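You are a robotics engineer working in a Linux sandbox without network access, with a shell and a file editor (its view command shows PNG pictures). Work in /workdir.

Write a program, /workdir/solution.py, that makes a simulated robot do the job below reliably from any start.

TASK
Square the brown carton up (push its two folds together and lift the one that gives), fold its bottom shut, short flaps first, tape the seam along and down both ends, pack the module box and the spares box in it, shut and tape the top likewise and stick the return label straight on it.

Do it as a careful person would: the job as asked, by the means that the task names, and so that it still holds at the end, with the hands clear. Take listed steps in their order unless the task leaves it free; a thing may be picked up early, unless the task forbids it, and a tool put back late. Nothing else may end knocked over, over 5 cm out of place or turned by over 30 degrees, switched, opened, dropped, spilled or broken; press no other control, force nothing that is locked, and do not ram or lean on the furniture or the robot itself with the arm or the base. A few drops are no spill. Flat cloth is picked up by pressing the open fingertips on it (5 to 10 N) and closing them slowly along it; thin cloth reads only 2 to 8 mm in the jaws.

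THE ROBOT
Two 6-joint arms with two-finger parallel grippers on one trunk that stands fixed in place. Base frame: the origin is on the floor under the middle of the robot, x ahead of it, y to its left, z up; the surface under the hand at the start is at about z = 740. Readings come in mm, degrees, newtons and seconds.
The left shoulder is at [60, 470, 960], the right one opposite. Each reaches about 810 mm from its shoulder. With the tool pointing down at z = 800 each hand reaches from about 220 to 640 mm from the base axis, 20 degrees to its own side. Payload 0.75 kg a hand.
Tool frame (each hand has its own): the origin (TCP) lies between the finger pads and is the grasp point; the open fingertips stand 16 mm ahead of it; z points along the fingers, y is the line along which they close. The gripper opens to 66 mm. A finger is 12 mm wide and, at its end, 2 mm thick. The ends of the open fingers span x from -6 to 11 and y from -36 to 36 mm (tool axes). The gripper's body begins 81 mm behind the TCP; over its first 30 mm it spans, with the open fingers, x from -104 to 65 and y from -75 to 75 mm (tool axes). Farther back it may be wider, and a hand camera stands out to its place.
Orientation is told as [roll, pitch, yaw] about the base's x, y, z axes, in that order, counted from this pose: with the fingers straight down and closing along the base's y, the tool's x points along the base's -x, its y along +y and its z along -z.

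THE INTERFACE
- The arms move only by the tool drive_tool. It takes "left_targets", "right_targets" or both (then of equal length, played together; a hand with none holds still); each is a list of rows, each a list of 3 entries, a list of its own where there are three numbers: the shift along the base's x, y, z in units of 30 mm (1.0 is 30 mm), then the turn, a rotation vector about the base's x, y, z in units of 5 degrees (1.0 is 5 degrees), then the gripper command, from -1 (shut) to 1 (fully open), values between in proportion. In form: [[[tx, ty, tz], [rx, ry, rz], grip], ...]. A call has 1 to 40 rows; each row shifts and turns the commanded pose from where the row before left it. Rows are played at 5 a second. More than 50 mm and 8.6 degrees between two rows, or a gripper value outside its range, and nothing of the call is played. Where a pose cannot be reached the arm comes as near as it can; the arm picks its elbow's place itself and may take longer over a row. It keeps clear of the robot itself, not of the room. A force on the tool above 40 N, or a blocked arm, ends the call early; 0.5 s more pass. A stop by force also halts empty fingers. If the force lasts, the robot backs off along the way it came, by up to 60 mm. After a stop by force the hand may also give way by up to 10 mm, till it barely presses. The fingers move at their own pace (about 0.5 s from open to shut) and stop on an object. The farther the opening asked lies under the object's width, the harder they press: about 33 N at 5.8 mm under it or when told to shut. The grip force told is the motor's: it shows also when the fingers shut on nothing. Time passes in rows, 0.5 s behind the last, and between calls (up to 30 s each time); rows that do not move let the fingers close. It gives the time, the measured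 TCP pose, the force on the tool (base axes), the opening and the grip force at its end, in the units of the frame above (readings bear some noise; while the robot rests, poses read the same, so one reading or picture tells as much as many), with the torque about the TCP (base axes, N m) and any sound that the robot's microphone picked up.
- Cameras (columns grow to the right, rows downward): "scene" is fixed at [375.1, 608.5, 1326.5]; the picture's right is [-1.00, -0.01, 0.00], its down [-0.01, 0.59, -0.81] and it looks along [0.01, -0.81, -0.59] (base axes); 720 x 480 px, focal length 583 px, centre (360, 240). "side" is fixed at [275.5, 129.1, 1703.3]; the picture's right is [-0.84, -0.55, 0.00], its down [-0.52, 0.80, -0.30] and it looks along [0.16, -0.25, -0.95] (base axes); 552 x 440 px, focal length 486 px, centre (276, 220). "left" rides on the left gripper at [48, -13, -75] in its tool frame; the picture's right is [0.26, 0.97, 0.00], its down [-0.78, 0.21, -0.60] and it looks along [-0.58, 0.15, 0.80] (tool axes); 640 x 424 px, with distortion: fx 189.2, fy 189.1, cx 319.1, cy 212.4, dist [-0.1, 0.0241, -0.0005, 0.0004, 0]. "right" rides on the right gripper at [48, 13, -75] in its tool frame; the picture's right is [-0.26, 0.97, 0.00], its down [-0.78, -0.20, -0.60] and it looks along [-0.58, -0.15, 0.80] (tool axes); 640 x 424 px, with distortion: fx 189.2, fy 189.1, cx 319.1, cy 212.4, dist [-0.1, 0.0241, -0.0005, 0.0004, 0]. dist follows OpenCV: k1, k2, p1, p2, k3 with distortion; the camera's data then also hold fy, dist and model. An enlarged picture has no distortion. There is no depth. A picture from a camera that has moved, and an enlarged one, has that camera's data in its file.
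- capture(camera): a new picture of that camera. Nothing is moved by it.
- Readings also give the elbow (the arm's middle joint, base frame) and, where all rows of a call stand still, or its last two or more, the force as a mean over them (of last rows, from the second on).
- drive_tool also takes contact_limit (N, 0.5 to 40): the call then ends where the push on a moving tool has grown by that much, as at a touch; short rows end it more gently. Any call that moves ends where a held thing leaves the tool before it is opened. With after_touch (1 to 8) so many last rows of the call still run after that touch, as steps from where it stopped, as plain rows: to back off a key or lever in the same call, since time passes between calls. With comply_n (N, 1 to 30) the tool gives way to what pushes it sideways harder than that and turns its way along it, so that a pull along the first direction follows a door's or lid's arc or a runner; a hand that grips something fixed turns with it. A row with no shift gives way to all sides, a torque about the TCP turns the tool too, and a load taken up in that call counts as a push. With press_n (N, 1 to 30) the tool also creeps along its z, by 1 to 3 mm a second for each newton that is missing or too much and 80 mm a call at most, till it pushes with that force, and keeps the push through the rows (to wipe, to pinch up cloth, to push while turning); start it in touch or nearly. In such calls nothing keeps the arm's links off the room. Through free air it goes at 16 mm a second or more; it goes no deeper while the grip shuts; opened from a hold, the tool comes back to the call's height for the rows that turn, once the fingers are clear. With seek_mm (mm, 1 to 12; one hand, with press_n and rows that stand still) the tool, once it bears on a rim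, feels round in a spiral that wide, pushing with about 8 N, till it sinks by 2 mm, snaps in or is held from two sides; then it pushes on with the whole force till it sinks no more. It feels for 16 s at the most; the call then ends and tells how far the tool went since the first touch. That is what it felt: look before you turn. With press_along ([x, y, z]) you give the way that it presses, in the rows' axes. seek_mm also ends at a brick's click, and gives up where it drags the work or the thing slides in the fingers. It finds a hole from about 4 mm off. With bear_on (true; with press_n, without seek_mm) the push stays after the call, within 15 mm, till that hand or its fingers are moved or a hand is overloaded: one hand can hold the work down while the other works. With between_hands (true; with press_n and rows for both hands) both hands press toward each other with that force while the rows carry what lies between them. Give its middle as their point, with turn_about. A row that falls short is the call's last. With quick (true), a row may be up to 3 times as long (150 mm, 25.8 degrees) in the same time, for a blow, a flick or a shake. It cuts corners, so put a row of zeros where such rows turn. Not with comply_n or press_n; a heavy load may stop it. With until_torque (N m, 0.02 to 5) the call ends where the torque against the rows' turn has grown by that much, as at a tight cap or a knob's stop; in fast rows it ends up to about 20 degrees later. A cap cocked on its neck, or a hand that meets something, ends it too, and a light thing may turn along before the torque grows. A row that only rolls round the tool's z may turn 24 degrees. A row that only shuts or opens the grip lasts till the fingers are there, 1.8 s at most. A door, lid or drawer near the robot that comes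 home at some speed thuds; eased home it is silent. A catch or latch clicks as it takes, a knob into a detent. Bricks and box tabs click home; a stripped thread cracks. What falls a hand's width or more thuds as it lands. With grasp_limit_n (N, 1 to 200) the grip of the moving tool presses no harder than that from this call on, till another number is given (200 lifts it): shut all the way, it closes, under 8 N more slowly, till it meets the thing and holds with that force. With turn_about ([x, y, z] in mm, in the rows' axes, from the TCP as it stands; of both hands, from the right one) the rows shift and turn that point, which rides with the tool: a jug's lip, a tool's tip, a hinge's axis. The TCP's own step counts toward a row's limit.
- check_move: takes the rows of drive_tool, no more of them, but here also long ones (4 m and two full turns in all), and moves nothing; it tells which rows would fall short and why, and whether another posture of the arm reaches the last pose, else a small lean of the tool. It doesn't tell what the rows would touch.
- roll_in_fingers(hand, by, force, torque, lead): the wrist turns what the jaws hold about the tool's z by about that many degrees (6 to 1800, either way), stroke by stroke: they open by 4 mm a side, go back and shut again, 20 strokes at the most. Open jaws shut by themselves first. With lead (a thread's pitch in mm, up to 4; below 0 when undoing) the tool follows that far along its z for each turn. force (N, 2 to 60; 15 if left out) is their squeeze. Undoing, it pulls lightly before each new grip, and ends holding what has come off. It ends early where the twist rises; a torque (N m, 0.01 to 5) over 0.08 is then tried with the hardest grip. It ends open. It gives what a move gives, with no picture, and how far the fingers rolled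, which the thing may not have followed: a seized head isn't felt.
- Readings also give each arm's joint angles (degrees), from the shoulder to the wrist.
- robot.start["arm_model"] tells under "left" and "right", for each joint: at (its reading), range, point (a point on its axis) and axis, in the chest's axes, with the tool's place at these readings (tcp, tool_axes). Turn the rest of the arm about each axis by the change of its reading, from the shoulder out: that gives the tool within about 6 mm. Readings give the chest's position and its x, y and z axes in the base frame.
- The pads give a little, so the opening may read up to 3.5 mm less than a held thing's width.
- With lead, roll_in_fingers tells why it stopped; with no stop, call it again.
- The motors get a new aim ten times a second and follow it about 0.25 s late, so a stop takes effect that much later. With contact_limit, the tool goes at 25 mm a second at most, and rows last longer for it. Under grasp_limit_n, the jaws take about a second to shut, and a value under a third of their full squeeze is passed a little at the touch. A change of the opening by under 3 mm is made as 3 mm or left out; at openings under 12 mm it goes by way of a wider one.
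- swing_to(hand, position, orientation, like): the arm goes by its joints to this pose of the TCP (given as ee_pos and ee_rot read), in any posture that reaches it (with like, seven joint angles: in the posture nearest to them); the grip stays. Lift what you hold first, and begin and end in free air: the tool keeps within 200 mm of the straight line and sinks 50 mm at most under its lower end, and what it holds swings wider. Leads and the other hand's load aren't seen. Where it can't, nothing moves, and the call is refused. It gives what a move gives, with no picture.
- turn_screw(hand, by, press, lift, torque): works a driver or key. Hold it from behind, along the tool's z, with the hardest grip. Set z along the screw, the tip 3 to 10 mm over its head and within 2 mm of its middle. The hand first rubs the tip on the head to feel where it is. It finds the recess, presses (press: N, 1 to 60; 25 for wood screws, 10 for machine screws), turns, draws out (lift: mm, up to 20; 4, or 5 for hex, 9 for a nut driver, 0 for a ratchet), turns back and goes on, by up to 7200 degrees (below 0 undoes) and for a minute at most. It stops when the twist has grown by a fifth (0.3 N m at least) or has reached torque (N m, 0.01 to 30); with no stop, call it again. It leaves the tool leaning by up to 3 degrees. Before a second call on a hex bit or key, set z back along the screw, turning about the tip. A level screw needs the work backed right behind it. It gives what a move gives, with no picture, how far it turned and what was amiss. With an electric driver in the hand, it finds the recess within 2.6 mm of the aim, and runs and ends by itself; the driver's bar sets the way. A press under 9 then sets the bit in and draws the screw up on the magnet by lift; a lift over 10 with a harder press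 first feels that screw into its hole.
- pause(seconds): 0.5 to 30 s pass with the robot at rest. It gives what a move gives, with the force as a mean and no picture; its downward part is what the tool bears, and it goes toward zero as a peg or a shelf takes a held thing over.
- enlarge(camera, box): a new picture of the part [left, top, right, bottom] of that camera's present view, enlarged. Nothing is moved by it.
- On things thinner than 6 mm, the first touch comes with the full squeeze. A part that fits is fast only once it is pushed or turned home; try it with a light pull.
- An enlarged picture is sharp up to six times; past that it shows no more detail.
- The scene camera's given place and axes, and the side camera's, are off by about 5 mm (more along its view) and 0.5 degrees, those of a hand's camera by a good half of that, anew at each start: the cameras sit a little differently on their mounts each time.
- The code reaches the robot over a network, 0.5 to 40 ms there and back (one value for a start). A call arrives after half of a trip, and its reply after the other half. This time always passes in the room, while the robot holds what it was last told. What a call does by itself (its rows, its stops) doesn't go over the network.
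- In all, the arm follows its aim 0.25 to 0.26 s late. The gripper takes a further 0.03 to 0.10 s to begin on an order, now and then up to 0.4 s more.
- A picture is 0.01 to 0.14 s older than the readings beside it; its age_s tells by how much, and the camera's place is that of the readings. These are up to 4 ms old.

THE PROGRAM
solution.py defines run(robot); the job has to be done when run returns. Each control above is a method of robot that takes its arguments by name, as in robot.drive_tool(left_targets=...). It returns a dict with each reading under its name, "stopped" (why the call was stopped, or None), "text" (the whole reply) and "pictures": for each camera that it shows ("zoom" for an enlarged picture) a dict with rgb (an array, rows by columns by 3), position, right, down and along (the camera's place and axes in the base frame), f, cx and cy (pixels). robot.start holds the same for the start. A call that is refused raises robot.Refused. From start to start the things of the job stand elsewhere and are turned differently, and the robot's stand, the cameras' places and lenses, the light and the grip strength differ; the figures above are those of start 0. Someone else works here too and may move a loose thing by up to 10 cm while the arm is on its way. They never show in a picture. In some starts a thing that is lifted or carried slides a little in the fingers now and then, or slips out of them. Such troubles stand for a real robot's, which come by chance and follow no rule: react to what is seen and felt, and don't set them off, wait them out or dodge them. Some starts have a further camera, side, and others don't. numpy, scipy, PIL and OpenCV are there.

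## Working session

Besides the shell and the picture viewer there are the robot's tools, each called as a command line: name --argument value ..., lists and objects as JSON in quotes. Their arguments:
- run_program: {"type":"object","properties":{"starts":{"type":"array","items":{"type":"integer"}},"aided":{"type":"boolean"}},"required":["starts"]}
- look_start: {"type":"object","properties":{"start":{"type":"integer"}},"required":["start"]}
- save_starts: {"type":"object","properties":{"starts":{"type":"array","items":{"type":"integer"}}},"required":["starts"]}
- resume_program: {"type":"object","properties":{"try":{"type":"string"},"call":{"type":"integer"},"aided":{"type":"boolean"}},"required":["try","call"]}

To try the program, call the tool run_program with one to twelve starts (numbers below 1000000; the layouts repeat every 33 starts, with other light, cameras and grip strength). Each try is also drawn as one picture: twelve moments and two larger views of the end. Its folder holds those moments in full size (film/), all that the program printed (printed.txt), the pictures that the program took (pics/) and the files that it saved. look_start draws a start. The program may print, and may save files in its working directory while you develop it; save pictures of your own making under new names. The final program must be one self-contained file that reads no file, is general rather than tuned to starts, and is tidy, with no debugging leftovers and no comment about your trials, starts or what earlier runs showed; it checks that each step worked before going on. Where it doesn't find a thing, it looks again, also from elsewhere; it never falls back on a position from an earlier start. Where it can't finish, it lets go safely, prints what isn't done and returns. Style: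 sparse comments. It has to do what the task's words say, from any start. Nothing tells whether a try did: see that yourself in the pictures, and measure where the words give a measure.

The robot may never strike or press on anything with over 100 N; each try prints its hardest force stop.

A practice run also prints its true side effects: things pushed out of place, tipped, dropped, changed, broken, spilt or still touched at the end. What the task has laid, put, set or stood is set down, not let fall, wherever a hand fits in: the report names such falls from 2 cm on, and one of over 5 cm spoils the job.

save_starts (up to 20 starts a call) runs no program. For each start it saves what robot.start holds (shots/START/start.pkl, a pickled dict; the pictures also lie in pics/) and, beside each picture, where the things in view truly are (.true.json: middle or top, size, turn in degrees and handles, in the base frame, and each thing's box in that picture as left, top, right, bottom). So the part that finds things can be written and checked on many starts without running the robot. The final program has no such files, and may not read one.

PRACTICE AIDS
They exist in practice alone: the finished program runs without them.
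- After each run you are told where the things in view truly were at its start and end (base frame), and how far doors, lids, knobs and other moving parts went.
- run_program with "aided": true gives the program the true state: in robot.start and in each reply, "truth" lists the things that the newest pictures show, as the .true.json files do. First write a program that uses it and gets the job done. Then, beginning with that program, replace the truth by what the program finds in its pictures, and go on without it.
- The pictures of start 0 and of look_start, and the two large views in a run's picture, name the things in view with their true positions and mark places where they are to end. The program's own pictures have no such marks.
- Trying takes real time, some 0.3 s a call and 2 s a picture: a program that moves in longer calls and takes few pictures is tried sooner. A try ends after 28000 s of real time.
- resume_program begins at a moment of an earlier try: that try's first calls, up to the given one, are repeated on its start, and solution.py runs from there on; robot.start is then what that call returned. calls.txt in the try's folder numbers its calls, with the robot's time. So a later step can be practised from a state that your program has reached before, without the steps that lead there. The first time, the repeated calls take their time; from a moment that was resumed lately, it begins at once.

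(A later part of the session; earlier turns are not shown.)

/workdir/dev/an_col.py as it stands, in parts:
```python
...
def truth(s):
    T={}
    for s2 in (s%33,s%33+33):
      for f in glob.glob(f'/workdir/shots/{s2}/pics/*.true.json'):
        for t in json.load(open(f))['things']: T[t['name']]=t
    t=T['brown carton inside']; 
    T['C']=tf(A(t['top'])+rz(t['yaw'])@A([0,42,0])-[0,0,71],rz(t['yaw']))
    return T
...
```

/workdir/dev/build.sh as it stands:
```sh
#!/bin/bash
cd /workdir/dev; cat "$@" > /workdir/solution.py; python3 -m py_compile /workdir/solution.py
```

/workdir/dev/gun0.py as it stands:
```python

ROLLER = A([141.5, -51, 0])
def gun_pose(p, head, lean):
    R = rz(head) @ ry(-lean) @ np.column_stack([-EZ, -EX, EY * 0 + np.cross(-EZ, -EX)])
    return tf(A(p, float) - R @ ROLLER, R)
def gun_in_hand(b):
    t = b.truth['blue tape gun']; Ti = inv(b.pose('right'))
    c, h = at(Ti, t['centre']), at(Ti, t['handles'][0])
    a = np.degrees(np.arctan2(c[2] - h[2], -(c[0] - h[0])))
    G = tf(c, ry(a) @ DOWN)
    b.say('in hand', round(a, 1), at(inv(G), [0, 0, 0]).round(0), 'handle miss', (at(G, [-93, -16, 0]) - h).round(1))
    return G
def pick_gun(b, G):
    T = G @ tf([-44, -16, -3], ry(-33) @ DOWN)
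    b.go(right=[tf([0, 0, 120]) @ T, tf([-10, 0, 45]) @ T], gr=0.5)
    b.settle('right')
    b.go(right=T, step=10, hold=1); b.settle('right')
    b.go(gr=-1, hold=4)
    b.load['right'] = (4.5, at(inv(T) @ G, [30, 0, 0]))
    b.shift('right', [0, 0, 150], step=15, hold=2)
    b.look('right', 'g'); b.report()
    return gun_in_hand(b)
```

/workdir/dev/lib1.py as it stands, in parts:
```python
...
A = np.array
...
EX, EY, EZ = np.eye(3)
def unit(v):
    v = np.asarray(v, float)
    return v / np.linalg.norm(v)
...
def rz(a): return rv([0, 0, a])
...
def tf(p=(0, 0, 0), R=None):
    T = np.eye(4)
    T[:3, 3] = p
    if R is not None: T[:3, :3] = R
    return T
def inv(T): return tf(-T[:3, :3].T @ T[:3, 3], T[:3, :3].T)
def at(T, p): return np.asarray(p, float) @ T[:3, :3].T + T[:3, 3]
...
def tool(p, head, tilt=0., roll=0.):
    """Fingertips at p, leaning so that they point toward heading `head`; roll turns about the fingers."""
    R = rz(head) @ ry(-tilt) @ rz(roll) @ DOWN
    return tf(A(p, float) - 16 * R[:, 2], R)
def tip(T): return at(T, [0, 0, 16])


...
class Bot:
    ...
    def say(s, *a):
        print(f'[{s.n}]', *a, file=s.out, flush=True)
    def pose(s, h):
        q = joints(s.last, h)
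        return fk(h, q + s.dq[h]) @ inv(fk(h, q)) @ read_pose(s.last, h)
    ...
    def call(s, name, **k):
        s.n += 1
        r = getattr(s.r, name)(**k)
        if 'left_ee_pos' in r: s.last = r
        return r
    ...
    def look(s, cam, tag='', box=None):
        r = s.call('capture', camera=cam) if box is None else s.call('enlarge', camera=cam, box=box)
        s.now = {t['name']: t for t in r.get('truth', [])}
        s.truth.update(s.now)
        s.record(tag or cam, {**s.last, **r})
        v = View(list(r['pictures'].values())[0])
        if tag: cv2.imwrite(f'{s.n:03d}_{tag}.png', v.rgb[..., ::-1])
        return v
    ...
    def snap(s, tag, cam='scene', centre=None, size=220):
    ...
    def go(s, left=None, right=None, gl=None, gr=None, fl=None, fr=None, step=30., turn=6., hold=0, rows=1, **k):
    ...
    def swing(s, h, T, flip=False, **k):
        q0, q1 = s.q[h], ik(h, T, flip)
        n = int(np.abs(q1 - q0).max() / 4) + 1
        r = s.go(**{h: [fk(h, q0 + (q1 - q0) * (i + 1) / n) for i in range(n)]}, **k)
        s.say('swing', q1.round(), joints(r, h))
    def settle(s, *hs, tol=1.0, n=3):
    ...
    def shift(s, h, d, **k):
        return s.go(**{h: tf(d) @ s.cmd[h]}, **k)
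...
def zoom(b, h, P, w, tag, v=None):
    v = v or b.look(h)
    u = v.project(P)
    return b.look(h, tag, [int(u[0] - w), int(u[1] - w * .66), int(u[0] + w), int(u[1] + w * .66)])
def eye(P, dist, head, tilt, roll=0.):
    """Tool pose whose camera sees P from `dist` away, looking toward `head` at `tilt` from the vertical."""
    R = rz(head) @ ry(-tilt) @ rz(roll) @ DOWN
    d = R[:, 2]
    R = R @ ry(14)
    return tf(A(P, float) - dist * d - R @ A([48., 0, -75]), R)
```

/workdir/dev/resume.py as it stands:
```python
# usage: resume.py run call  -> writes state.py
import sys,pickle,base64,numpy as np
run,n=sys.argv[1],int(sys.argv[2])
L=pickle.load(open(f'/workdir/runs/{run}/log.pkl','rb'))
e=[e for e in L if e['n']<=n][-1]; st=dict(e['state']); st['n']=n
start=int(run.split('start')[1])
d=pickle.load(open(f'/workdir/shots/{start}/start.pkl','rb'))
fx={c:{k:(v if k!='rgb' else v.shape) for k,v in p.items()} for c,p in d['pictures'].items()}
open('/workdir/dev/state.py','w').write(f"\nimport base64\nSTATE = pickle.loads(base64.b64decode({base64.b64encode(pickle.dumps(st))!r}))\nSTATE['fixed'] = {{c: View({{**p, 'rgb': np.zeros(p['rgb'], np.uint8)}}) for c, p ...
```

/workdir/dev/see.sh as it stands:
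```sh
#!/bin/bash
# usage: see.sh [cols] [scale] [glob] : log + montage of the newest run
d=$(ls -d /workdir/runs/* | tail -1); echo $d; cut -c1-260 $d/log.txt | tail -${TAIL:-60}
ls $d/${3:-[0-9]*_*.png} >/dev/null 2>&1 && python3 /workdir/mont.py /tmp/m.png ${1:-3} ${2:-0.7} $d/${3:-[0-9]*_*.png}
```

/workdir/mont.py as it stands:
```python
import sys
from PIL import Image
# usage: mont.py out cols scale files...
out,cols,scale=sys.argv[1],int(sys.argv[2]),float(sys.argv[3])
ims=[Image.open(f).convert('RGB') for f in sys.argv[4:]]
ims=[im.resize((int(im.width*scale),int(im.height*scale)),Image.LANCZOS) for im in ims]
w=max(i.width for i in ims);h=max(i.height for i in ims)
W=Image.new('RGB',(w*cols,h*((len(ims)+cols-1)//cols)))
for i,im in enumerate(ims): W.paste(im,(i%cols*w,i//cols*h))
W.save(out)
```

resume_program --try "024_start28" --call 16 --aided true

```text
start 28: the program ran to its end; ended at 56 s after 20 calls; force stops 0; side effects: rc carton left is still touched; rc gun is still touched; picture: runs/028_start28/film.png
truly, at the start (base frame, mm): brown carton middle [359.0, -160.0, 742.0], turned -90.0 degrees; module box middle [288.0, 29.0, 755.0], turned 1.0 degrees; brown carton inside top [317.0, -160.0, 813.0], turned -90.0 degrees; spares box middle [296.0, 159.0, 756.0], turned -97.0 degrees; return label middle [446.0, 105.0, 815.0], turned -68.0 degrees; label feeder middle [477.0, 117.0, 777.0], turned -68.0 degrees; brown carton back wall middle [358.0, -300.0, 751.0], turned to 178.0 degrees (shut 90.0, open 0.0); brown carton left wall middle [359.0, -130.0, 748.0], turned to 2.0 degrees (shut 90.0, open 0.0); brown carton back bottom flap middle [274.0, -300.0, 751.0], turned to 0.0 degrees (shut 90.0, open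 0.0); brown carton back top flap middle [442.0, -301.0, 751.0], turned to 0.0 degrees (shut 90.0, open 0.0); brown carton right wall middle [358.0, -330.0, 744.0], turned to 2.0 degrees (shut 90.0, open 0.0); brown carton front bottom flap middle [275.0, -160.0, 742.0], turned to 0.0 degrees (shut 90.0, open 0.0); brown carton left bottom flap middle [279.0, -130.0, 748.0], turned to 0.0 degrees (shut 90.0, open 0.0); power socket middle [325.0, 310.0, 749.0], turned 3.0 degrees; guide pin middle [390.0, 310.0, 753.0], turned -87.0 degrees; brown carton front top flap middle [443.0, -161.0, 742.0], turned to 0.0 degrees (shut 90.0, open 0.0)
truly, at the end (base frame, mm): module box middle [288.0, 29.0, 755.0], turned 1.0 degrees; brown carton inside top [318.0, -162.0, 813.0], turned -91.0 degrees; spares box middle [296.0, 159.0, 756.0], turned -97.0 degrees; return label middle [446.0, 105.0, 815.0], turned -68.0 degrees; brown carton left wall middle [360.0, -132.0, 748.0], turned to 2.1 degrees (shut 90.0, open 0.0); blue tape gun middle [384.0, -329.0, 920.0], turned 148.0 degrees; brown carton left bottom flap middle [280.0, -131.0, 748.0], turned to 0.0 degrees (shut 90.0, open 0.0); brown carton left top flap middle [440.0, -133.0, 748.0], turned to 0.0 degrees (shut 90.0, open 0.0); brown carton front bottom flap middle [276.0, -161.0, 742.0], turned to 0.1 degrees (shut 90.0, open 0.0); brown carton front top flap middle [444.0, -163.0, 742.0], turned to 0.0 degrees (shut 90.0, open 0.0); brown carton back wall middle [358.0, -302.0, 751.0], turned to 178.0 degrees (shut 90.0, open 0.0); brown carton right wall middle [358.0, -332.0, 744.0], turned to 2.0 degrees (shut 90.0, open 0.0); brown carton back top flap middle [442.0, -303.0, 750.0], turned to 0.5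 degrees (shut 90.0, open 0.0); label feeder middle [477.0, 117.0, 777.0], turned -68.0 degrees; brown carton right top flap middle [438.0, -333.0, 744.0], turned to -0.1 degrees (shut 90.0, open 0.0); brown carton back bottom flap middle [275.0, -301.0, 751.0], turned to 0.0 degrees (shut 90.0, open 0.0)
truly, parts that move: brown carton back wall turns from 90 (shut) to 0 (open) degrees: 178 at the start, 178 to 178 on the way, 178 at the end; brown carton left wall turns from 90 (shut) to 0 (open) degrees: 2 at the start, 2 to 2.1 on the way, 2.1 at the end; brown carton back bottom flap turns from 90 (shut) to 0 (open) degrees: 0 at the start, 0 to 0 on the way, 0 at the end; brown carton back top flap turns from 90 (shut) to 0 (open) degrees: 0 at the start, 0 to 0.7 on the way, 0.5 at the end; brown carton right wall turns from 90 (shut) to 0 (open) degrees: 2 at the start, 2 to 2 on the way, 2 at the end; brown carton front bottom flap turns from 90 (shut) to 0 (open) degrees: 0 at the start, 0 to 0.1 on the way, 0.1 at the end; brown carton left bottom flap turns from 90 (shut) to 0 (open) degrees: 0 at the start, 0 to 0 on the way, 0 at the end; brown carton front top flap turns from 90 (shut) to 0 (open) degrees: 0 at the start, 0 to 0 on the way, 0 at the end
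```

```bash
cd /workdir/dev; ./see.sh 3 0.8
```

```text
/workdir/runs/028_start28
[17] in hand 36.8 [-43. -18.  -4.] handle miss [-0.3  1.2  0.3]
[18] l [359 -81 771] e[-1 -1 1] 1d F[ 0 -1 3] w66.0
[19] l [356 -77 748] e[-4 3 0] 1d F[-1 4 19] w66.0
[20] r [ 549 -408 966] e[-1 -4 3] 0d F[-14  5 -3] w22.0
[20] swing [ -15.   34.   79. -119.  -88.  -68.] [ -14.8   33.3   79.4 -120.4  -89.   -70. ]
[21] r [ 555 -409 897] e[-2 -1 4] 0d F[-12  3 -1] w22.0
[22] r [ 558 -409 893] e[ 0 -1 0] 0d F[-13  2 -1] w22.0
[23] r [ 558 -408 893] e[ 1 -0 0] 0d F[ 2 -0 1] w22.0
[24] r [ 558 -407 892] e[ 1 1 -0] 0d F[ 8 -3 -4] w22.0
[25] r [ 557 -407 868] e[0 1 0] 1d F[-1 -0 1] w22.0
[26] TRUE bb=0 blue tape gun[ 539 -418  830] y149.0 t90 bt=0 fb=0 ft=0 lb=0 lt=0 lw=2 rt=-0 rw=2
[26] in hand 36.6 [-44. -20.  -6.] handle miss [-0.4  0.8  0.3]
[26] roller [ 421.4 -349.4  766. ] ['module box', 'spares box', 'return label', 'blue tape gun', 'label feeder']
[27] r [ 558 -408 864] e[ 1 -0 -4] 3d F[4 0 8] w22.0
[28] TRUE bb=0 blue tape gun[ 539 -418  826] y149.0 t89 bt=1 fb=0 ft=0 lb=0 lt=0 lw=2 rt=-0 rw=2
[28] in hand 37.4 [-44. -20.  -5.] handle miss [-0.6  0.6  0.5]
[28] roller [ 422.2 -345.7  764.7] ['module box', 'spares box', 'return label', 'blue tape gun', 'label feeder']
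[29] r [ 515 -387 903] e[ 2 -5 -7] 4d F[12 -4 1] w22.0
[30] TRUE bb=0 blue tape gun[ 505 -404  863] y148.0 t89 bt=1 fb=0 ft=0 lb=0 lt=0 lw=2 rt=-0 rw=2
[30] in hand 37.2 [-45. -19.  -6.] handle miss [-0.9 -1.2  0.7]
[30] roller [ 410.6 -344.3  762.3] ['module box', 'spares box', 'return label', 'blue tape gun', 'label feeder']
[31] r [ 452 -349 925] e[ 0 -2 -6] 4d F[ 9 -2 2] w22.0
[32] TRUE bb=0 blue tape gun[ 450 -370  887] y149.0 t90 bt=0 fb=0 ft=0 lb=0 lt=0 lw=2 rt=-0 rw=2
[32] in hand 37.1 [-45. -18.  -6.] handle miss [-1.1 -2.1  0.8]
[32] roller [ 380.5 -326.4  760.9] ['module box', 'spares box', 'return label', 'blue tape gun', 'label feeder']
[33] r [ 399 -319 925] e[ 0 -2 -6] 4d F[ 9 -1 1] w22.0
[34] TRUE bb=0 blue tape gun[ 398 -340  888] y149.0 t90 bt=0 fb=0 ft=0 lb=0 lt=0 lw=2 rb=-0 rt=-0 rw=2
[34] in hand 37.3 [-44. -18.  -6.] handle miss [-1.1 -2.5  0.8]
[34] roller [ 328.8 -297.   761.6] ['module box', 'spares box', 'return label', 'blue tape gun']
[35] r [ 383 -307 957] e[ 1 0 -5] 1d F[ 9 0 -8] w22.0
[36] TRUE bb=0 blue tape gun[ 384 -329  920] y148.0 t90 bt=0 fb=0 ft=0 lb=0 lt=0 lw=2 rt=-0 rw=2
[36] in hand 36.7 [-43. -19.  -6.] handle miss [-0.6 -0.4  0.4]
[36] roller [ 318.  -290.2  790.5] ['module box', 'spares box', 'return label', 'blue tape gun', 'label feeder']
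```

View /tmp/m.png

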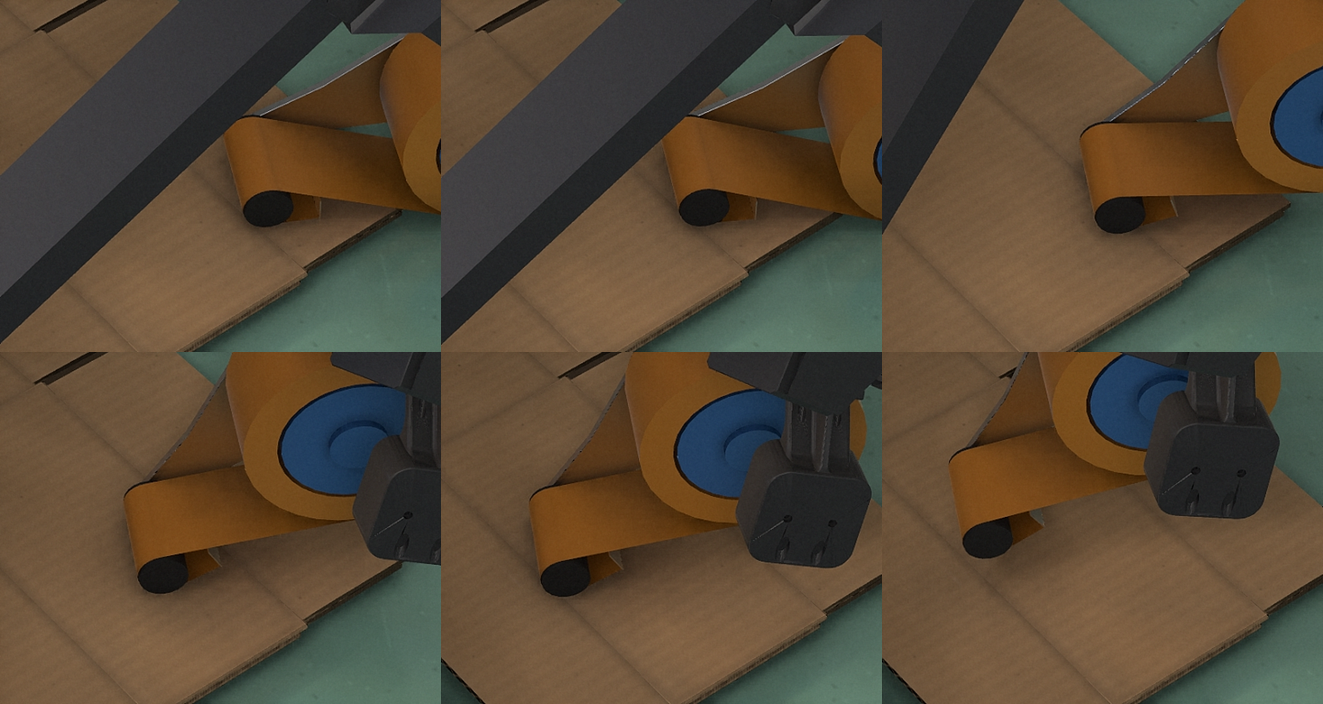

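```bash
cd /workdir/dev; cat > t_g2.py <<'E'

def main(b):
    b.look('left'); H = gun_in_hand(b)
    P = lambda s, z: A([365 - s, -131, z])
    Tg = lambda s, z, lean: gun_pose(P(s, z), 180, lean) @ inv(H)
    def see(s):
        b.snap('g', 'side', centre=P(s, 760), size=110); H = gun_in_hand(b); b.say('roller', at(b.pose('right') @ H, ROLLER).round(1), [n for n in b.now if 'carton' not in n])
    b.go(left=tool([360, 200, 950], -70, 20, 0), gl=1)
    b.swing('right', Tg(0, 850, 20), True)
    b.go(right=Tg(0, 790, 40)); b.settle('right')
    b.go(right=Tg(0, 762, 40), step=5); see(20)
    b.go(fr=[0, 0, -8], rows=4, hold=2); see(20)
    b.go(right=Tg(15, 762, 15), step=5); see(20)
    b.go(right=Tg(45, 762, 0), step=5); see(40)
    b.go(right=Tg(80, 762, 0), step=10); see(60)
    b.go(right=Tg(100, 795, 0), fr=[0, 0, 0], step=10); see(60)
E
./build.sh lib1.py state.py gun0.py t_g2.py
```

```text
(no output)
```

resume_program --try "024_start28" --call 16 --aided true

```text
start 28: the program ran to its end; ended at 56 s after 19 calls; force stops 0; side effects: rc gun is still touched; picture: runs/029_start28/film.png
truly, at the start (base frame, mm): brown carton middle [359.0, -160.0, 742.0], turned -90.0 degrees; module box middle [288.0, 29.0, 755.0], turned 1.0 degrees; brown carton inside top [317.0, -160.0, 813.0], turned -90.0 degrees; spares box middle [296.0, 159.0, 756.0], turned -97.0 degrees; return label middle [446.0, 105.0, 815.0], turned -68.0 degrees; label feeder middle [477.0, 117.0, 777.0], turned -68.0 degrees; brown carton back wall middle [358.0, -300.0, 751.0], turned to 178.0 degrees (shut 90.0, open 0.0); brown carton left wall middle [359.0, -130.0, 748.0], turned to 2.0 degrees (shut 90.0, open 0.0); brown carton back bottom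 flap middle [274.0, -300.0, 751.0], turned to 0.0 degrees (shut 90.0, open 0.0); brown carton back top flap middle [442.0, -301.0, 751.0], turned to 0.0 degrees (shut 90.0, open 0.0); brown carton right wall middle [358.0, -330.0, 744.0], turned to 2.0 degrees (shut 90.0, open 0.0); brown carton front bottom flap middle [275.0, -160.0, 742.0], turned to 0.0 degrees (shut 90.0, open 0.0); brown carton left bottom flap middle [279.0, -130.0, 748.0], turned to 0.0 degrees (shut 90.0, open 0.0); power socket middle [325.0, 310.0, 749.0], turned 3.0 degrees; guide pin middle [390.0, 310.0, 753.0], turned -87.0 degrees; brown carton front top flap middle [443.0, -161.0, 742.0], turned to 0.0 degrees (shut 90.0, open 0.0)
truly, at the end (base frame, mm): brown carton middle [359.0, -160.0, 742.0], turned -90.0 degrees; module box middle [288.0, 29.0, 755.0], turned 1.0 degrees; brown carton inside top [317.0, -160.0, 814.0], turned -90.0 degrees; spares box middle [296.0, 159.0, 756.0], turned -97.0 degrees; return label middle [446.0, 105.0, 815.0], turned -68.0 degrees; blue tape gun middle [314.0, -133.0, 925.0], turned -167.0 degrees; brown carton left bottom flap middle [279.0, -130.0, 748.0], turned to 0.4 degrees (shut 90.0, open 0.0); brown carton left wall middle [359.0, -130.0, 748.0], turned to 2.0 degrees (shut 90.0, open 0.0); brown carton front bottom flap middle [275.0, -160.0, 742.0], turned to -0.0 degrees (shut 90.0, open 0.0); guide pin middle [390.0, 310.0, 753.0], turned -87.0 degrees; label feeder middle [477.0, 117.0, 777.0], turned -68.0 degrees; power socket middle [325.0, 310.0, 749.0], turned 3.0 degrees; guide pin middle [450.0, 310.0, 753.0], turned -95.0 degrees; brown carton left top flap middle [439.0, -131.0, 748.0], turned to 0.3 degrees (shut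 90.0, open 0.0); capacitor middle [320.0, 365.0, 753.0], turned -95.0 degrees; magnet foot middle [385.0, 365.0, 750.0], turned -88.0 degrees
truly, parts that move: brown carton back wall turns from 90 (shut) to 0 (open) degrees: 178 at the start, 178 to 178 on the way, 178 at the end; brown carton left wall turns from 90 (shut) to 0 (open) degrees: 2 at the start, 2 to 2 on the way, 2 at the end; brown carton back bottom flap turns from 90 (shut) to 0 (open) degrees: 0 at the start, 0 to 0 on the way, 0 at the end; brown carton back top flap turns from 90 (shut) to 0 (open) degrees: 0 at the start, 0 to 0 on the way, 0 at the end; brown carton right wall turns from 90 (shut) to 0 (open) degrees: 2 at the start, 2 to 2 on the way, 2 at the end; brown carton front bottom flap turns from 90 (shut) to 0 (open) degrees: 0 at the start, 0 to 0 on the way, -0 at the end; brown carton left bottom flap turns from 90 (shut) to 0 (open) degrees: 0 at the start, 0 to 0.5 on the way, 0.4 at the end; brown carton front top flap turns from 90 (shut) to 0 (open) degrees: 0 at the start, 0 to 0 on the way, -0 at the end
```

```bash
cd /workdir/dev; ./see.sh 3 0.8 | grep -v "in hand"
```

```text
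/workdir/runs/029_start28
[18] l [361 200 948] e[ 1 0 -2] 1d F[ 8 -6 -2] w66.0
[19] r [ 456 -116 1007] e[-0 -2 4] 0d F[-13 -5 -6] w22.0
[19] swing [  23.   26.   79. -122.  -75.  -74.] [  22.8   26.    78.9 -123.3  -75.3  -74.8]
[20] r [ 503 -117 906] e[ 0 -3 4] 0d F[-17 -6 -3] w22.0
[21] r [ 504 -114 904] e[1 0 1] 0d F[-17 -6 -2] w22.0
[22] r [ 504 -114 904] e[1 0 1] 0d F[ 0 0 -4] w22.0
[23] r [ 502 -113 901] e[-1 1 -2] 0d F[12 3 -5] w22.0
[24] r [ 502 -113 877] e[-1 1 2] 1d F[ 2 -1 3] w22.0
[25] TRUE C[ 359 -160  742] y-90 t0 blue tape gun[ 493 -132  838] y180.0 t90 bt=0 ft=0 lt=0 lw=2 rt=-0
[25] roller [ 361.9 -131.   764.2] ['module box', 'spares box', 'return label', 'blue tape gun', 'leaflet', 'guide pin', 'label feeder', 'power socket']
[26] r [ 501 -112 874] e[-2 2 -0] 2d F[-5 -1 11] w22.0
[27] TRUE C[ 359 -160  742] y-90 t0 blue tape gun[ 492 -132  836] y-179.0 t88 bt=0 ft=-0 lt=1 lw=2 rt=-0
[27] roller [ 359.8 -133.2  764.3] ['module box', 'spares box', 'return label', 'blue tape gun', 'leaflet', 'guide pin', 'label feeder', 'power socket']
[28] r [ 427 -116 913] e[-0 -2 -9] 4d F[12 4 2] w22.5
[29] TRUE blue tape gun[ 431 -136  875] y-177.0 t88 bt=0 fb=0 ft=-0 lb=0 lt=0 lw=2
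[29] roller [ 337.5 -136.   757.2] ['module box', 'spares box', 'return label', 'blue tape gun', 'guide pin', 'label feeder', 'power socket']
[30] r [ 353 -114 933] e[ 0 -0 -3] 3d F[8 6 5] w22.5
[31] TRUE blue tape gun[ 368 -135  898] y-162.0 t88 fb=0 ft=-0 lb=0 lt=0 lw=2
[31] roller [ 311.1 -138.8  758.8] ['module box', 'spares box', 'return label', 'blue tape gun', 'guide pin', 'label feeder', 'power socket', 'capacitor']
[32] r [ 319 -115 933] e[ 1 -1 -4] 3d F[8 4 5] w22.5
[33] TRUE C[ 359 -160  742] y-90 t0 blue tape gun[ 333 -136  897] y-162.0 t88 fb=0 ft=-0 lb=0 lt=0 lw=2
[33] roller [ 275.7 -140.9  758. ] ['module box', 'spares box', 'return label', 'blue tape gun', 'guide pin', 'label feeder', 'power socket']
[34] r [ 297 -114 961] e[-1 -0 -9] 2d F[ 7 7 -8] w22.0
[35] TRUE C[ 359 -160  742] y-90 t0 blue tape gun[ 314 -133  925] y-167.0 t89 fb=-0 lb=0 lt=0 lw=2
[35] roller [ 259.5 -133.5  784.8] ['module box', 'spares box', 'return label', 'blue tape gun', 'guide pin', 'label feeder', 'power socket', 'capacitor', 'magnet foot']
```

View /tmp/m.png

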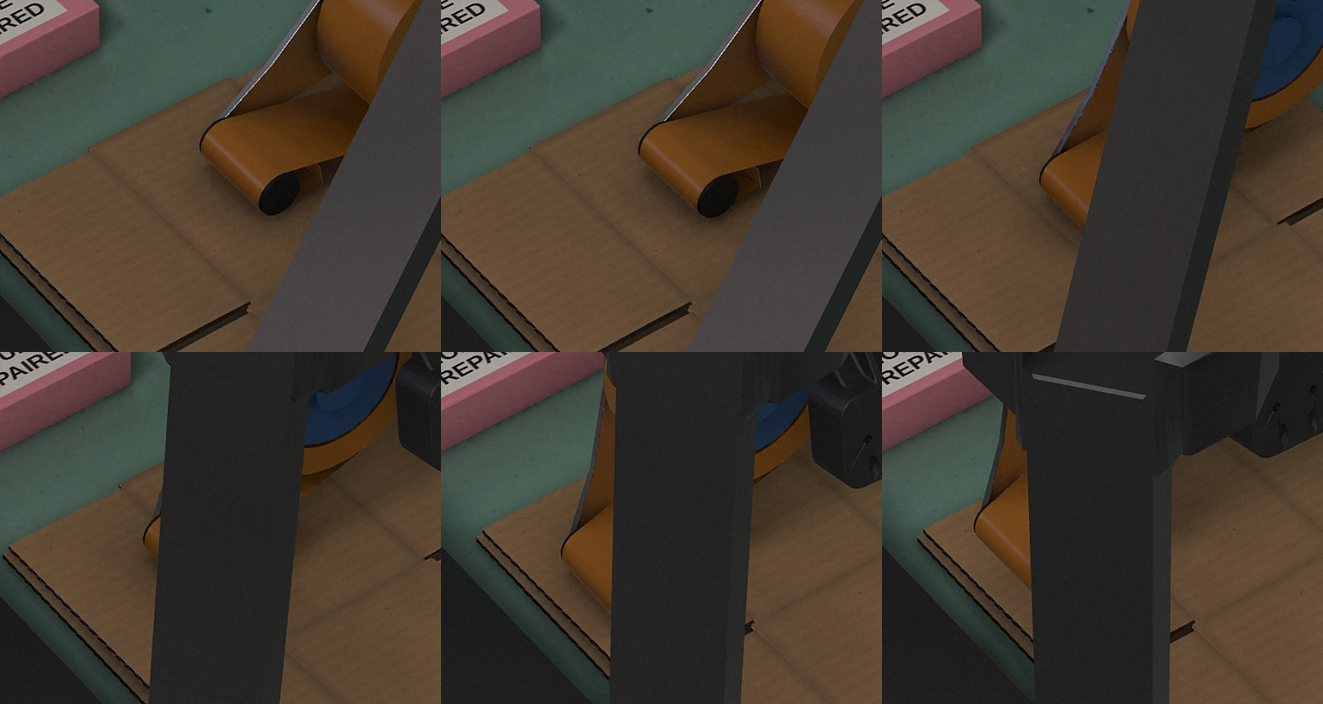

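```bash
cd /workdir/dev; cat > t_g2.py <<'E'

def main(b):
    b.look('left'); H = gun_in_hand(b)
    P = lambda s, z: A([365 - s, -131, z])
    Tg = lambda s, z, lean: gun_pose(P(s, z), 180, lean) @ inv(H)
    def see(s):
        zoom(b, 'left', P(s, 760), 70, 'g'); H = gun_in_hand(b); b.say('roller', at(b.pose('right') @ H, ROLLER).round(1), [n for n in b.now if 'carton' not in n])
    b.go(left=eye(P(10, 760), 230, -90, 50), gl=1)
    b.swing('right', Tg(0, 850, 20), True)
    b.go(right=Tg(0, 790, 50)); b.settle('right')
    b.go(right=Tg(0, 762, 50), step=5); see(20)
    b.go(right=Tg(0, 762, 58), fr=[0, 0, -8], rows=4, hold=2); see(20)
    b.go(right=Tg(20, 762, 50), step=3); see(20)
    b.go(right=Tg(45, 762, 30), step=5); see(20)
    b.go(right=Tg(-20, 762, 20), step=5); see(0)
    b.go(right=Tg(-30, 795, 20), fr=[0, 0, 0], step=10); see(0)
E
./build.sh lib1.py state.py gun0.py t_g2.py
```

```text
(no output)
```

resume_program --try "024_start28" --call 16 --aided true

```text
start 28: the program crashed; ended at 42 s after 10 calls; force stops 0; side effects: rc gun is still touched; picture: runs/030_start28/film.png
truly, at the start (base frame, mm): brown carton middle [359.0, -160.0, 742.0], turned -90.0 degrees; module box middle [288.0, 29.0, 755.0], turned 1.0 degrees; brown carton inside top [317.0, -160.0, 813.0], turned -90.0 degrees; spares box middle [296.0, 159.0, 756.0], turned -97.0 degrees; return label middle [446.0, 105.0, 815.0], turned -68.0 degrees; label feeder middle [477.0, 117.0, 777.0], turned -68.0 degrees; brown carton back wall middle [358.0, -300.0, 751.0], turned to 178.0 degrees (shut 90.0, open 0.0); brown carton left wall middle [359.0, -130.0, 748.0], turned to 2.0 degrees (shut 90.0, open 0.0); brown carton back bottom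 flap middle [274.0, -300.0, 751.0], turned to 0.0 degrees (shut 90.0, open 0.0); brown carton back top flap middle [442.0, -301.0, 751.0], turned to 0.0 degrees (shut 90.0, open 0.0); brown carton right wall middle [358.0, -330.0, 744.0], turned to 2.0 degrees (shut 90.0, open 0.0); brown carton front bottom flap middle [275.0, -160.0, 742.0], turned to 0.0 degrees (shut 90.0, open 0.0); brown carton left bottom flap middle [279.0, -130.0, 748.0], turned to 0.0 degrees (shut 90.0, open 0.0); power socket middle [325.0, 310.0, 749.0], turned 3.0 degrees; guide pin middle [390.0, 310.0, 753.0], turned -87.0 degrees; brown carton front top flap middle [443.0, -161.0, 742.0], turned to 0.0 degrees (shut 90.0, open 0.0)
truly, at the end (base frame, mm): brown carton middle [359.0, -160.0, 742.0], turned -90.0 degrees; module box middle [288.0, 29.0, 755.0], turned 1.0 degrees; brown carton inside top [317.0, -160.0, 814.0], turned -90.0 degrees; spares box middle [296.0, 159.0, 756.0], turned -97.0 degrees; return label middle [446.0, 105.0, 815.0], turned -68.0 degrees; blue tape gun middle [506.0, -130.0, 831.0], turned -179.0 degrees; brown carton left wall middle [359.0, -130.0, 748.0], turned to 2.0 degrees (shut 90.0, open 0.0); brown carton left top flap middle [439.0, -131.0, 748.0], turned to 0.6 degrees (shut 90.0, open 0.0); brown carton front top flap middle [443.0, -161.0, 742.0], turned to -0.0 degrees (shut 90.0, open 0.0); brown carton left bottom flap middle [279.0, -130.0, 748.0], turned to 0.0 degrees (shut 90.0, open 0.0); brown carton front bottom flap middle [275.0, -160.0, 742.0], turned to 0.0 degrees (shut 90.0, open 0.0); leaflet middle [729.0, -167.0, 873.0], turned -96.0 degrees; label feeder middle [477.0, 117.0, 777.0], turned -68.0 degrees; brown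 carton back top flap middle [442.0, -301.0, 751.0], turned to 0.0 degrees (shut 90.0, open 0.0); brown carton right top flap middle [438.0, -331.0, 744.0], turned to -0.0 degrees (shut 90.0, open 0.0); brown carton back wall middle [358.0, -300.0, 751.0], turned to 178.0 degrees (shut 90.0, open 0.0)
truly, parts that move: brown carton back wall turns from 90 (shut) to 0 (open) degrees: 178 at the start, 178 to 178 on the way, 178 at the end; brown carton left wall turns from 90 (shut) to 0 (open) degrees: 2 at the start, 2 to 2 on the way, 2 at the end; brown carton back bottom flap turns from 90 (shut) to 0 (open) degrees: 0 at the start, 0 to 0 on the way, 0 at the end; brown carton back top flap turns from 90 (shut) to 0 (open) degrees: 0 at the start, 0 to 0 on the way, 0 at the end; brown carton right wall turns from 90 (shut) to 0 (open) degrees: 2 at the start, 2 to 2 on the way, 2 at the end; brown carton front bottom flap turns from 90 (shut) to 0 (open) degrees: 0 at the start, 0 to 0 on the way, 0 at the end; brown carton left bottom flap turns from 90 (shut) to 0 (open) degrees: 0 at the start, 0 to 0 on the way, 0 at the end; brown carton front top flap turns from 90 (shut) to 0 (open) degrees: 0 at the start, 0 to 0 on the way, -0 at the end
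Traceback (most recent call last):
  File "solution.py", line 246, in run
    try: main(b)
         ~~~~^^^
  File "solution.py", line 296, in main
    b.go(right=Tg(0, 762, 58), fr=[0, 0, -8], rows=4, hold=2); see(20)
    ~~~~^^^^^^^^^^^^^^^^^^^^^^^^^^^^^^^^^^^^^^^^^^^^^^^^^^^^^
  File "solution.py", line 205, in go
    q = s.angles(h, T)
  File "solution.py", line 145, in angles
    if q is None: raise ValueError(f'{h} cannot reach {T[:3, 3].round()}')
                  ^^^^^^^^^^^^^^^^^^^^^^^^^^^^^^^^^^^^^^^^^^^^^^^^^^^^^^^^
ValueError: right cannot reach [ 536. -127.  837.]
```

```bash
cd /workdir/dev; ./see.sh 3 0.7 | grep -v "in hand"
```

```text
/workdir/runs/030_start28
[18] l [351 -48 854] e[-4 -1 -9] 1d F[ 9 -11 -5] w66.0
[19] r [ 456 -116 1007] e[-0 -2 4] 0d F[-13 -5 -6] w22.0
[19] swing [  23.   26.   79. -122.  -75.  -74.] [  22.8   26.2   78.6 -123.3  -75.6  -74.4]
[20] r [ 520 -117 881] e[-1 -3 4] 0d F[-22 -7 -1] w22.0
[21] r [ 521 -114 879] e[ 1 -0 2] 0d F[-21 -6 -1] w22.0
[22] r [ 521 -113 876] e[ 0 1 -0] 0d F[ 6 0 -2] w22.0
[23] r [ 519 -114 872] e[-1 0 -5] 1d F[19 6 -8] w22.0
[24] r [ 522 -110 867] e[ 2 4 18] 2d F[-14 -6 11] w22.0
[26] roller [ 363.4 -134.   783.2] ['module box', 'spares box', 'return label', 'blue tape gun', 'leaflet', 'label feeder']
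```

View /tmp/m.png

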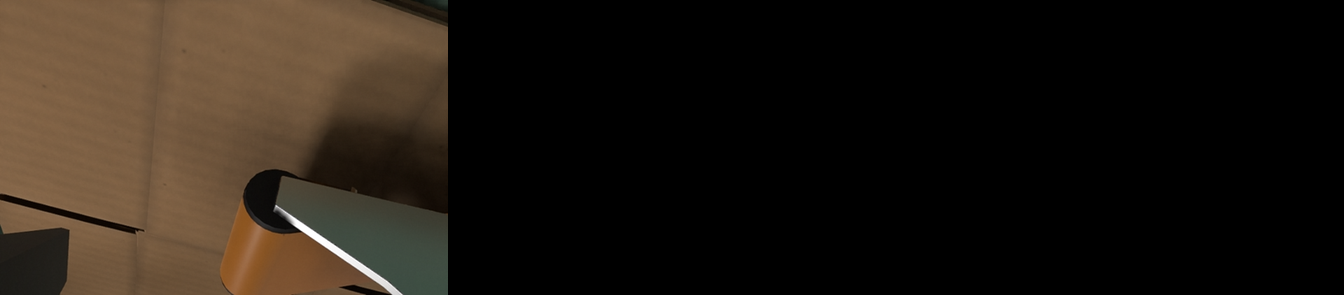

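```bash
cd /workdir/dev; cat > t_sq2.py <<'E'

def sd(a): return np.sin(np.radians(a))
def cd(a): return np.cos(np.radians(a))
def main(b):
    C = tf([358.5, -160, 740], rz(-90.2)); ex = C[:3, 0]
    b.snap('a', 'side', centre=at(C, [60, 0, 50]), size=260)
    C[:2, 3] = b.truth['brown carton']['centre'][:2] if 'brown carton' in b.truth else C[:2, 3]
    b.say(C[:3, 3], tip(b.pose('left')), tip(b.pose('right')))
    L = lambda x, z, t=30: tool(at(C, [x, 0, z]), -90, t, 90)
    Rr = lambda x, z, t=35: tool(at(C, [x, 0, z]), 90, t, -90)
    def see(): b.snap('a', 'side', centre=at(C, [30, 0, 60]), size=260)
    corner = lambda a: A([100 + 140 * cd(a), 3.5 + 140 * sd(a)])
    def notch(a, up):
        p = corner(a) + 2 * A([cd(a / 2), sd(a / 2)])
        return Rr(p[0], p[1] + up, 35 + min(a, 40) * 15 / 40)
    def seat(a, w):
        t = min(50, 90 - a / 2); n = A([-cd(t), sd(t)]); m = A([sd(a), -cd(a)])
        p = corner(a) + np.linalg.solve([[0, 1], m], [3.5 - w / 2 * n[1], 3.5 + w / 2 * n @ m])
        return Rr(p[0], p[1], t)
    def toward(a, f):
        d = unit(corner(a) - [-100, 3.5]); return -f * (d[0] * ex + d[1] * EZ)
    b.go(right=[notch(a, 6) for a in (15, 20)], fr=toward(20, 6), fl=4 * ex - 8 * EZ, step=8); see()
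    b.go(right=[notch(a, 4) for a in (25, 30, 35, 40)], fr=toward(40, 3), fl=2 * ex - 6 * EZ, step=10, hold=1); see()
    b.go(right=seat(42, 22), gr=22 / 33 - 1, fr=toward(42, 2), rows=3, hold=2); see()
    b.go(right=[seat(a, 22) for a in range(47, 83, 5)], left=[L(-108, 0, t) for t in np.linspace(30, 40, 8)], fr=toward(80, 2) - 1 * EZ, step=10, hold=1); see()
    b.go(right=seat(88, 22), fr=-1 * ex - 5 * EZ, step=5, rows=3, hold=1); see()
    b.go(left=[L(-115, 10, 40), L(-220, 110, 40)], fl=[0, 0, 0]); see()
    b.go(right=[seat(a, 22) for a in range(90, 111, 5)], fr=-.5 * ex - 4 * EZ, step=10, hold=1); see()
    b.go(right=[seat(a, 22) for a in range(115, 126, 5)], fr=-3 * EZ, step=10, hold=1); see()
    b.go(right=[tf([0, 0, 3]) @ seat(a, 22) for a in range(120, 79, -5)], fr=0 * EZ, step=10, hold=1); see()
    b.shift('right', [0, -40, 50]); see()
E
python3 resume.py 018_start28 20; ./build.sh lib1.py state.py t_sq2.py
```

```text
(no output)
```

resume_program --try "018_start28" --call 20 --aided true

```text
start 28: the program ran to its end; ended at 41 s after 21 calls; force stops 0; side effects: none; picture: runs/031_start28/film.png
truly, at the start (base frame, mm): brown carton middle [359.0, -160.0, 742.0], turned -90.0 degrees; module box middle [288.0, 29.0, 755.0], turned 1.0 degrees; brown carton inside top [317.0, -160.0, 813.0], turned -90.0 degrees; spares box middle [296.0, 159.0, 756.0], turned -97.0 degrees; return label middle [446.0, 105.0, 815.0], turned -68.0 degrees; label feeder middle [477.0, 117.0, 777.0], turned -68.0 degrees; brown carton back wall middle [358.0, -300.0, 751.0], turned to 178.0 degrees (shut 90.0, open 0.0); brown carton left wall middle [359.0, -130.0, 748.0], turned to 2.0 degrees (shut 90.0, open 0.0);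 brown carton back bottom flap middle [274.0, -300.0, 751.0], turned to 0.0 degrees (shut 90.0, open 0.0); brown carton back top flap middle [442.0, -301.0, 751.0], turned to 0.0 degrees (shut 90.0, open 0.0); brown carton right wall middle [358.0, -330.0, 744.0], turned to 2.0 degrees (shut 90.0, open 0.0); brown carton front bottom flap middle [275.0, -160.0, 742.0], turned to 0.0 degrees (shut 90.0, open 0.0); brown carton left bottom flap middle [279.0, -130.0, 748.0], turned to 0.0 degrees (shut 90.0, open 0.0); power socket middle [325.0, 310.0, 749.0], turned 3.0 degrees; guide pin middle [390.0, 310.0, 753.0], turned -87.0 degrees; brown carton front top flap middle [443.0, -161.0, 742.0], turned to 0.0 degrees (shut 90.0, open 0.0)
truly, at the end (base frame, mm): brown carton middle [356.0, -56.0, 759.0], turned -94.0 degrees; module box middle [282.0, 47.0, 755.0], turned 6.0 degrees; brown carton inside top [313.0, -65.0, 830.0], turned -94.0 degrees; spares box middle [296.0, 159.0, 756.0], turned -97.0 degrees; return label middle [446.0, 105.0, 815.0], turned -68.0 degrees; brown carton left wall middle [358.0, -22.0, 807.0], turned to 32.2 degrees (shut 90.0, open 0.0); brown carton left bottom flap middle [278.0, -17.0, 807.0], turned to 0.0 degrees (shut 90.0, open 0.0); brown carton left top flap middle [438.0, -27.0, 807.0], turned to 0.0 degrees (shut 90.0, open 0.0); label feeder middle [477.0, 117.0, 777.0], turned -68.0 degrees; brown carton back wall middle [347.0, -186.0, 816.0], turned to 147.8 degrees (shut 90.0, open 0.0); brown carton front bottom flap middle [272.0, -50.0, 760.0], turned to 0.8 degrees (shut 90.0, open 0.0); brown carton back top flap middle [431.0, -191.0, 816.0], turned to 0.0 degrees (shut 90.0, open 0.0); brown carton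 right wall middle [345.0, -220.0, 768.0], turned to 32.2 degrees (shut 90.0, open 0.0); brown carton right top flap middle [424.0, -225.0, 768.0], turned to 0.2 degrees (shut 90.0, open 0.0); brown carton back bottom flap middle [263.0, -180.0, 816.0], turned to 0.0 degrees (shut 90.0, open 0.0); brown carton right bottom flap middle [265.0, -214.0, 768.0], turned to -0.0 degrees (shut 90.0, open 0.0)
truly, parts that move: brown carton back wall turns from 90 (shut) to 0 (open) degrees: 178 at the start, 88.7 to 178 on the way, 147.8 at the end; brown carton left wall turns from 90 (shut) to 0 (open) degrees: 2 at the start, 2 to 91.3 on the way, 32.2 at the end; brown carton back bottom flap turns from 90 (shut) to 0 (open) degrees: 0 at the start, 0 to 0 on the way, 0 at the end; brown carton back top flap turns from 90 (shut) to 0 (open) degrees: 0 at the start, 0 to 0 on the way, 0 at the end; brown carton right wall turns from 90 (shut) to 0 (open) degrees: 2 at the start, 2 to 91.3 on the way, 32.2 at the end; brown carton front bottom flap turns from 90 (shut) to 0 (open) degrees: 0 at the start, 0 to 0.8 on the way, 0.8 at the end; brown carton left bottom flap turns from 90 (shut) to 0 (open) degrees: 0 at the start, 0 to 0 on the way, 0 at the end; brown carton front top flap turns from 90 (shut) to 0 (open) degrees: 0 at the start, 0 to 1.2 on the way, 1.2 at the end
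```

```bash
cd /workdir/dev; ./see.sh 4 0.6
```

```text
/workdir/runs/031_start28
[21] TRUE C[ 359 -152  742] y-90 t0 bb=0 bt=0 fb=0 ft=0 lb=0 lt=0 lw=11 rb=-0 rw=11
[21] [ 359. -152.  740.] [359.22483823 -51.52341326 739.10923162] [ 354.3222957  -389.19580411  770.56712418]
[22] r [ 357 -384 799] e[-1 2 1] 0d F[-1 -5 -6] w0.0 | l [359 -51 739] e[ 0 1 -1] 0d F[-3 8 12] w0.0
[23] TRUE C[ 360 -152  746] y-90 t3 bb=0 bt=0 fb=0 ft=0 lb=0 lt=0 lw=16 rb=-0 rw=16
[24] r [ 360 -367 839] e[ 2 -6 1] 1d F[ 2 -7 -5] w0.0 | l [359 -51 739] e[ 0 1 -1] 0d F[-2 5 8] w0.0
[25] TRUE C[ 361 -152  750] y-89 t4 bb=0 bt=0 fb=0 ft=0 lb=0 lt=0 lw=30 rb=-0 rw=30
[26] r [ 365 -354 838] e[ 7 -15  5] 2d F[ -1 -18 17] w22.2
[27] TRUE C[ 362 -152  742] y-89 t0 bb=0 bt=0 fb=0 ft=0 lb=0 lt=0 lw=48 rb=-0 rt=-0 rw=48
[28] l [357 -45 744] e[-2 -1 4] 0d F[ 7 -8 6] w0.0 | r [ 358 -268 877] e[-0 -2 -1] 0d F[ 1 -2 -6] w22.0
[29] TRUE C[ 359 -147  746] y-90 t1 bb=0 bt=0 fb=0 ft=0 lb=0 lt=0 lw=86 rb=-0 rt=-0 rw=86
[30] r [ 358 -257 876] e[-1 -4 -3] 1d F[-1 -4 -3] w22.0
[31] TRUE C[ 359 -147  745] y-89 t2 bb=0 bt=0 fb=0 ft=0 lb=0 lt=0 lw=91 rb=-0 rt=-0 rw=91
[32] l [363 72 844] e[ 3 4 -6] 1d F[ 7 -7 -6] w0.0
[33] TRUE C[356 -56 759] y-94 t10 bb=0 bt=0 fb=1 lb=0 lt=0 lw=32 rb=-0 rt=0 rw=32
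[34] r [ 356 -204 869] e[-3 -1 -3] 1d F[-7 -4 2] w22.0
[35] TRUE C[356 -56 759] y-94 t10 bb=0 bt=0 fb=1 lb=0 lt=0 lw=32 rb=-0 rt=0 rw=32
[36] r [ 358 -173 855] e[-1 -2 -1] 0d F[-7 -5 3] w22.0
[37] TRUE C[356 -56 759] y-94 t10 bb=0 bt=0 ft=1 lb=0 lt=0 lw=32 rb=-0 rt=0 rw=32
[38] r [ 360 -272 881] e[ 1 -1 2] 0d F[1 1 3] w22.0
[39] TRUE C[356 -56 759] y-94 t10 bb=0 bt=0 fb=1 lb=0 lt=0 lw=32 rb=-0 rt=0 rw=32
[40] r [ 360 -313 929] e[ 1 -2 -1] 0d F[ 0 1 -7] w22.0
[41] TRUE C[356 -56 759] y-94 t10 bb=0 bt=0 fb=1 ft=1 lb=0 lt=0 lw=32 rt=0 rw=32
```

View /tmp/m.png

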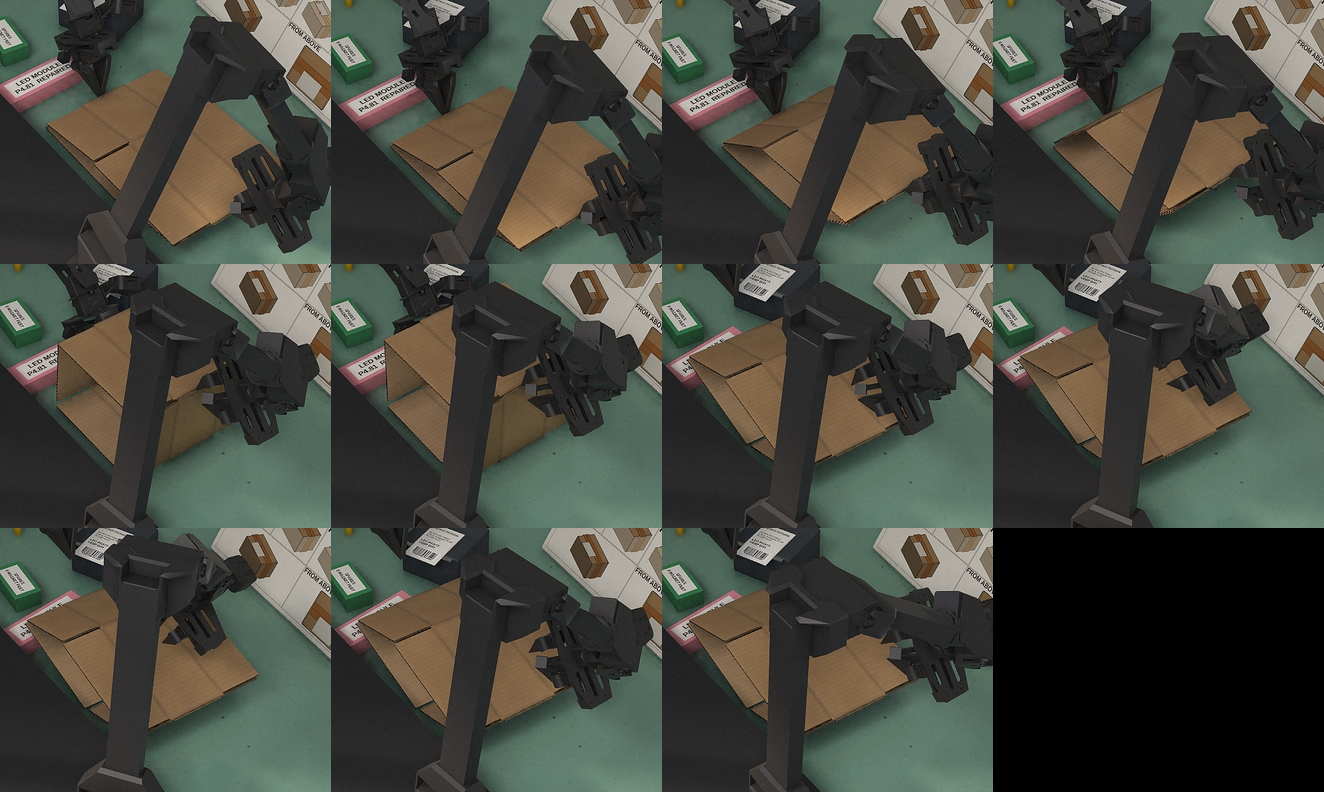

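```bash
cd /workdir/dev; python3 - <<'E'
s=open('t_sq2.py').read()
i=s.index("    b.go(right=[notch(a, 6)")
s=s[:i].replace("    C[:2, 3] = b.truth['brown carton']['centre'][:2] if 'brown carton' in b.truth else C[:2, 3]\n","    C[:2, 3] = 359, -152\n")+'''    for i in range(2): b.call('pause', seconds=30)
    see()
    for a in (75, 60, 50, 40, 30):
        b.go(right=seat(a, 22), fr=0 * EZ, step=10, hold=1); see()
    b.shift('right', [0, -40, 0]); see()
    b.call('pause', seconds=30); see()
'''
open('t_sq3.py','w').write(s)
E
python3 resume.py 031_start28 31; ./build.sh lib1.py state.py t_sq3.py
```

```text
(no output)
```

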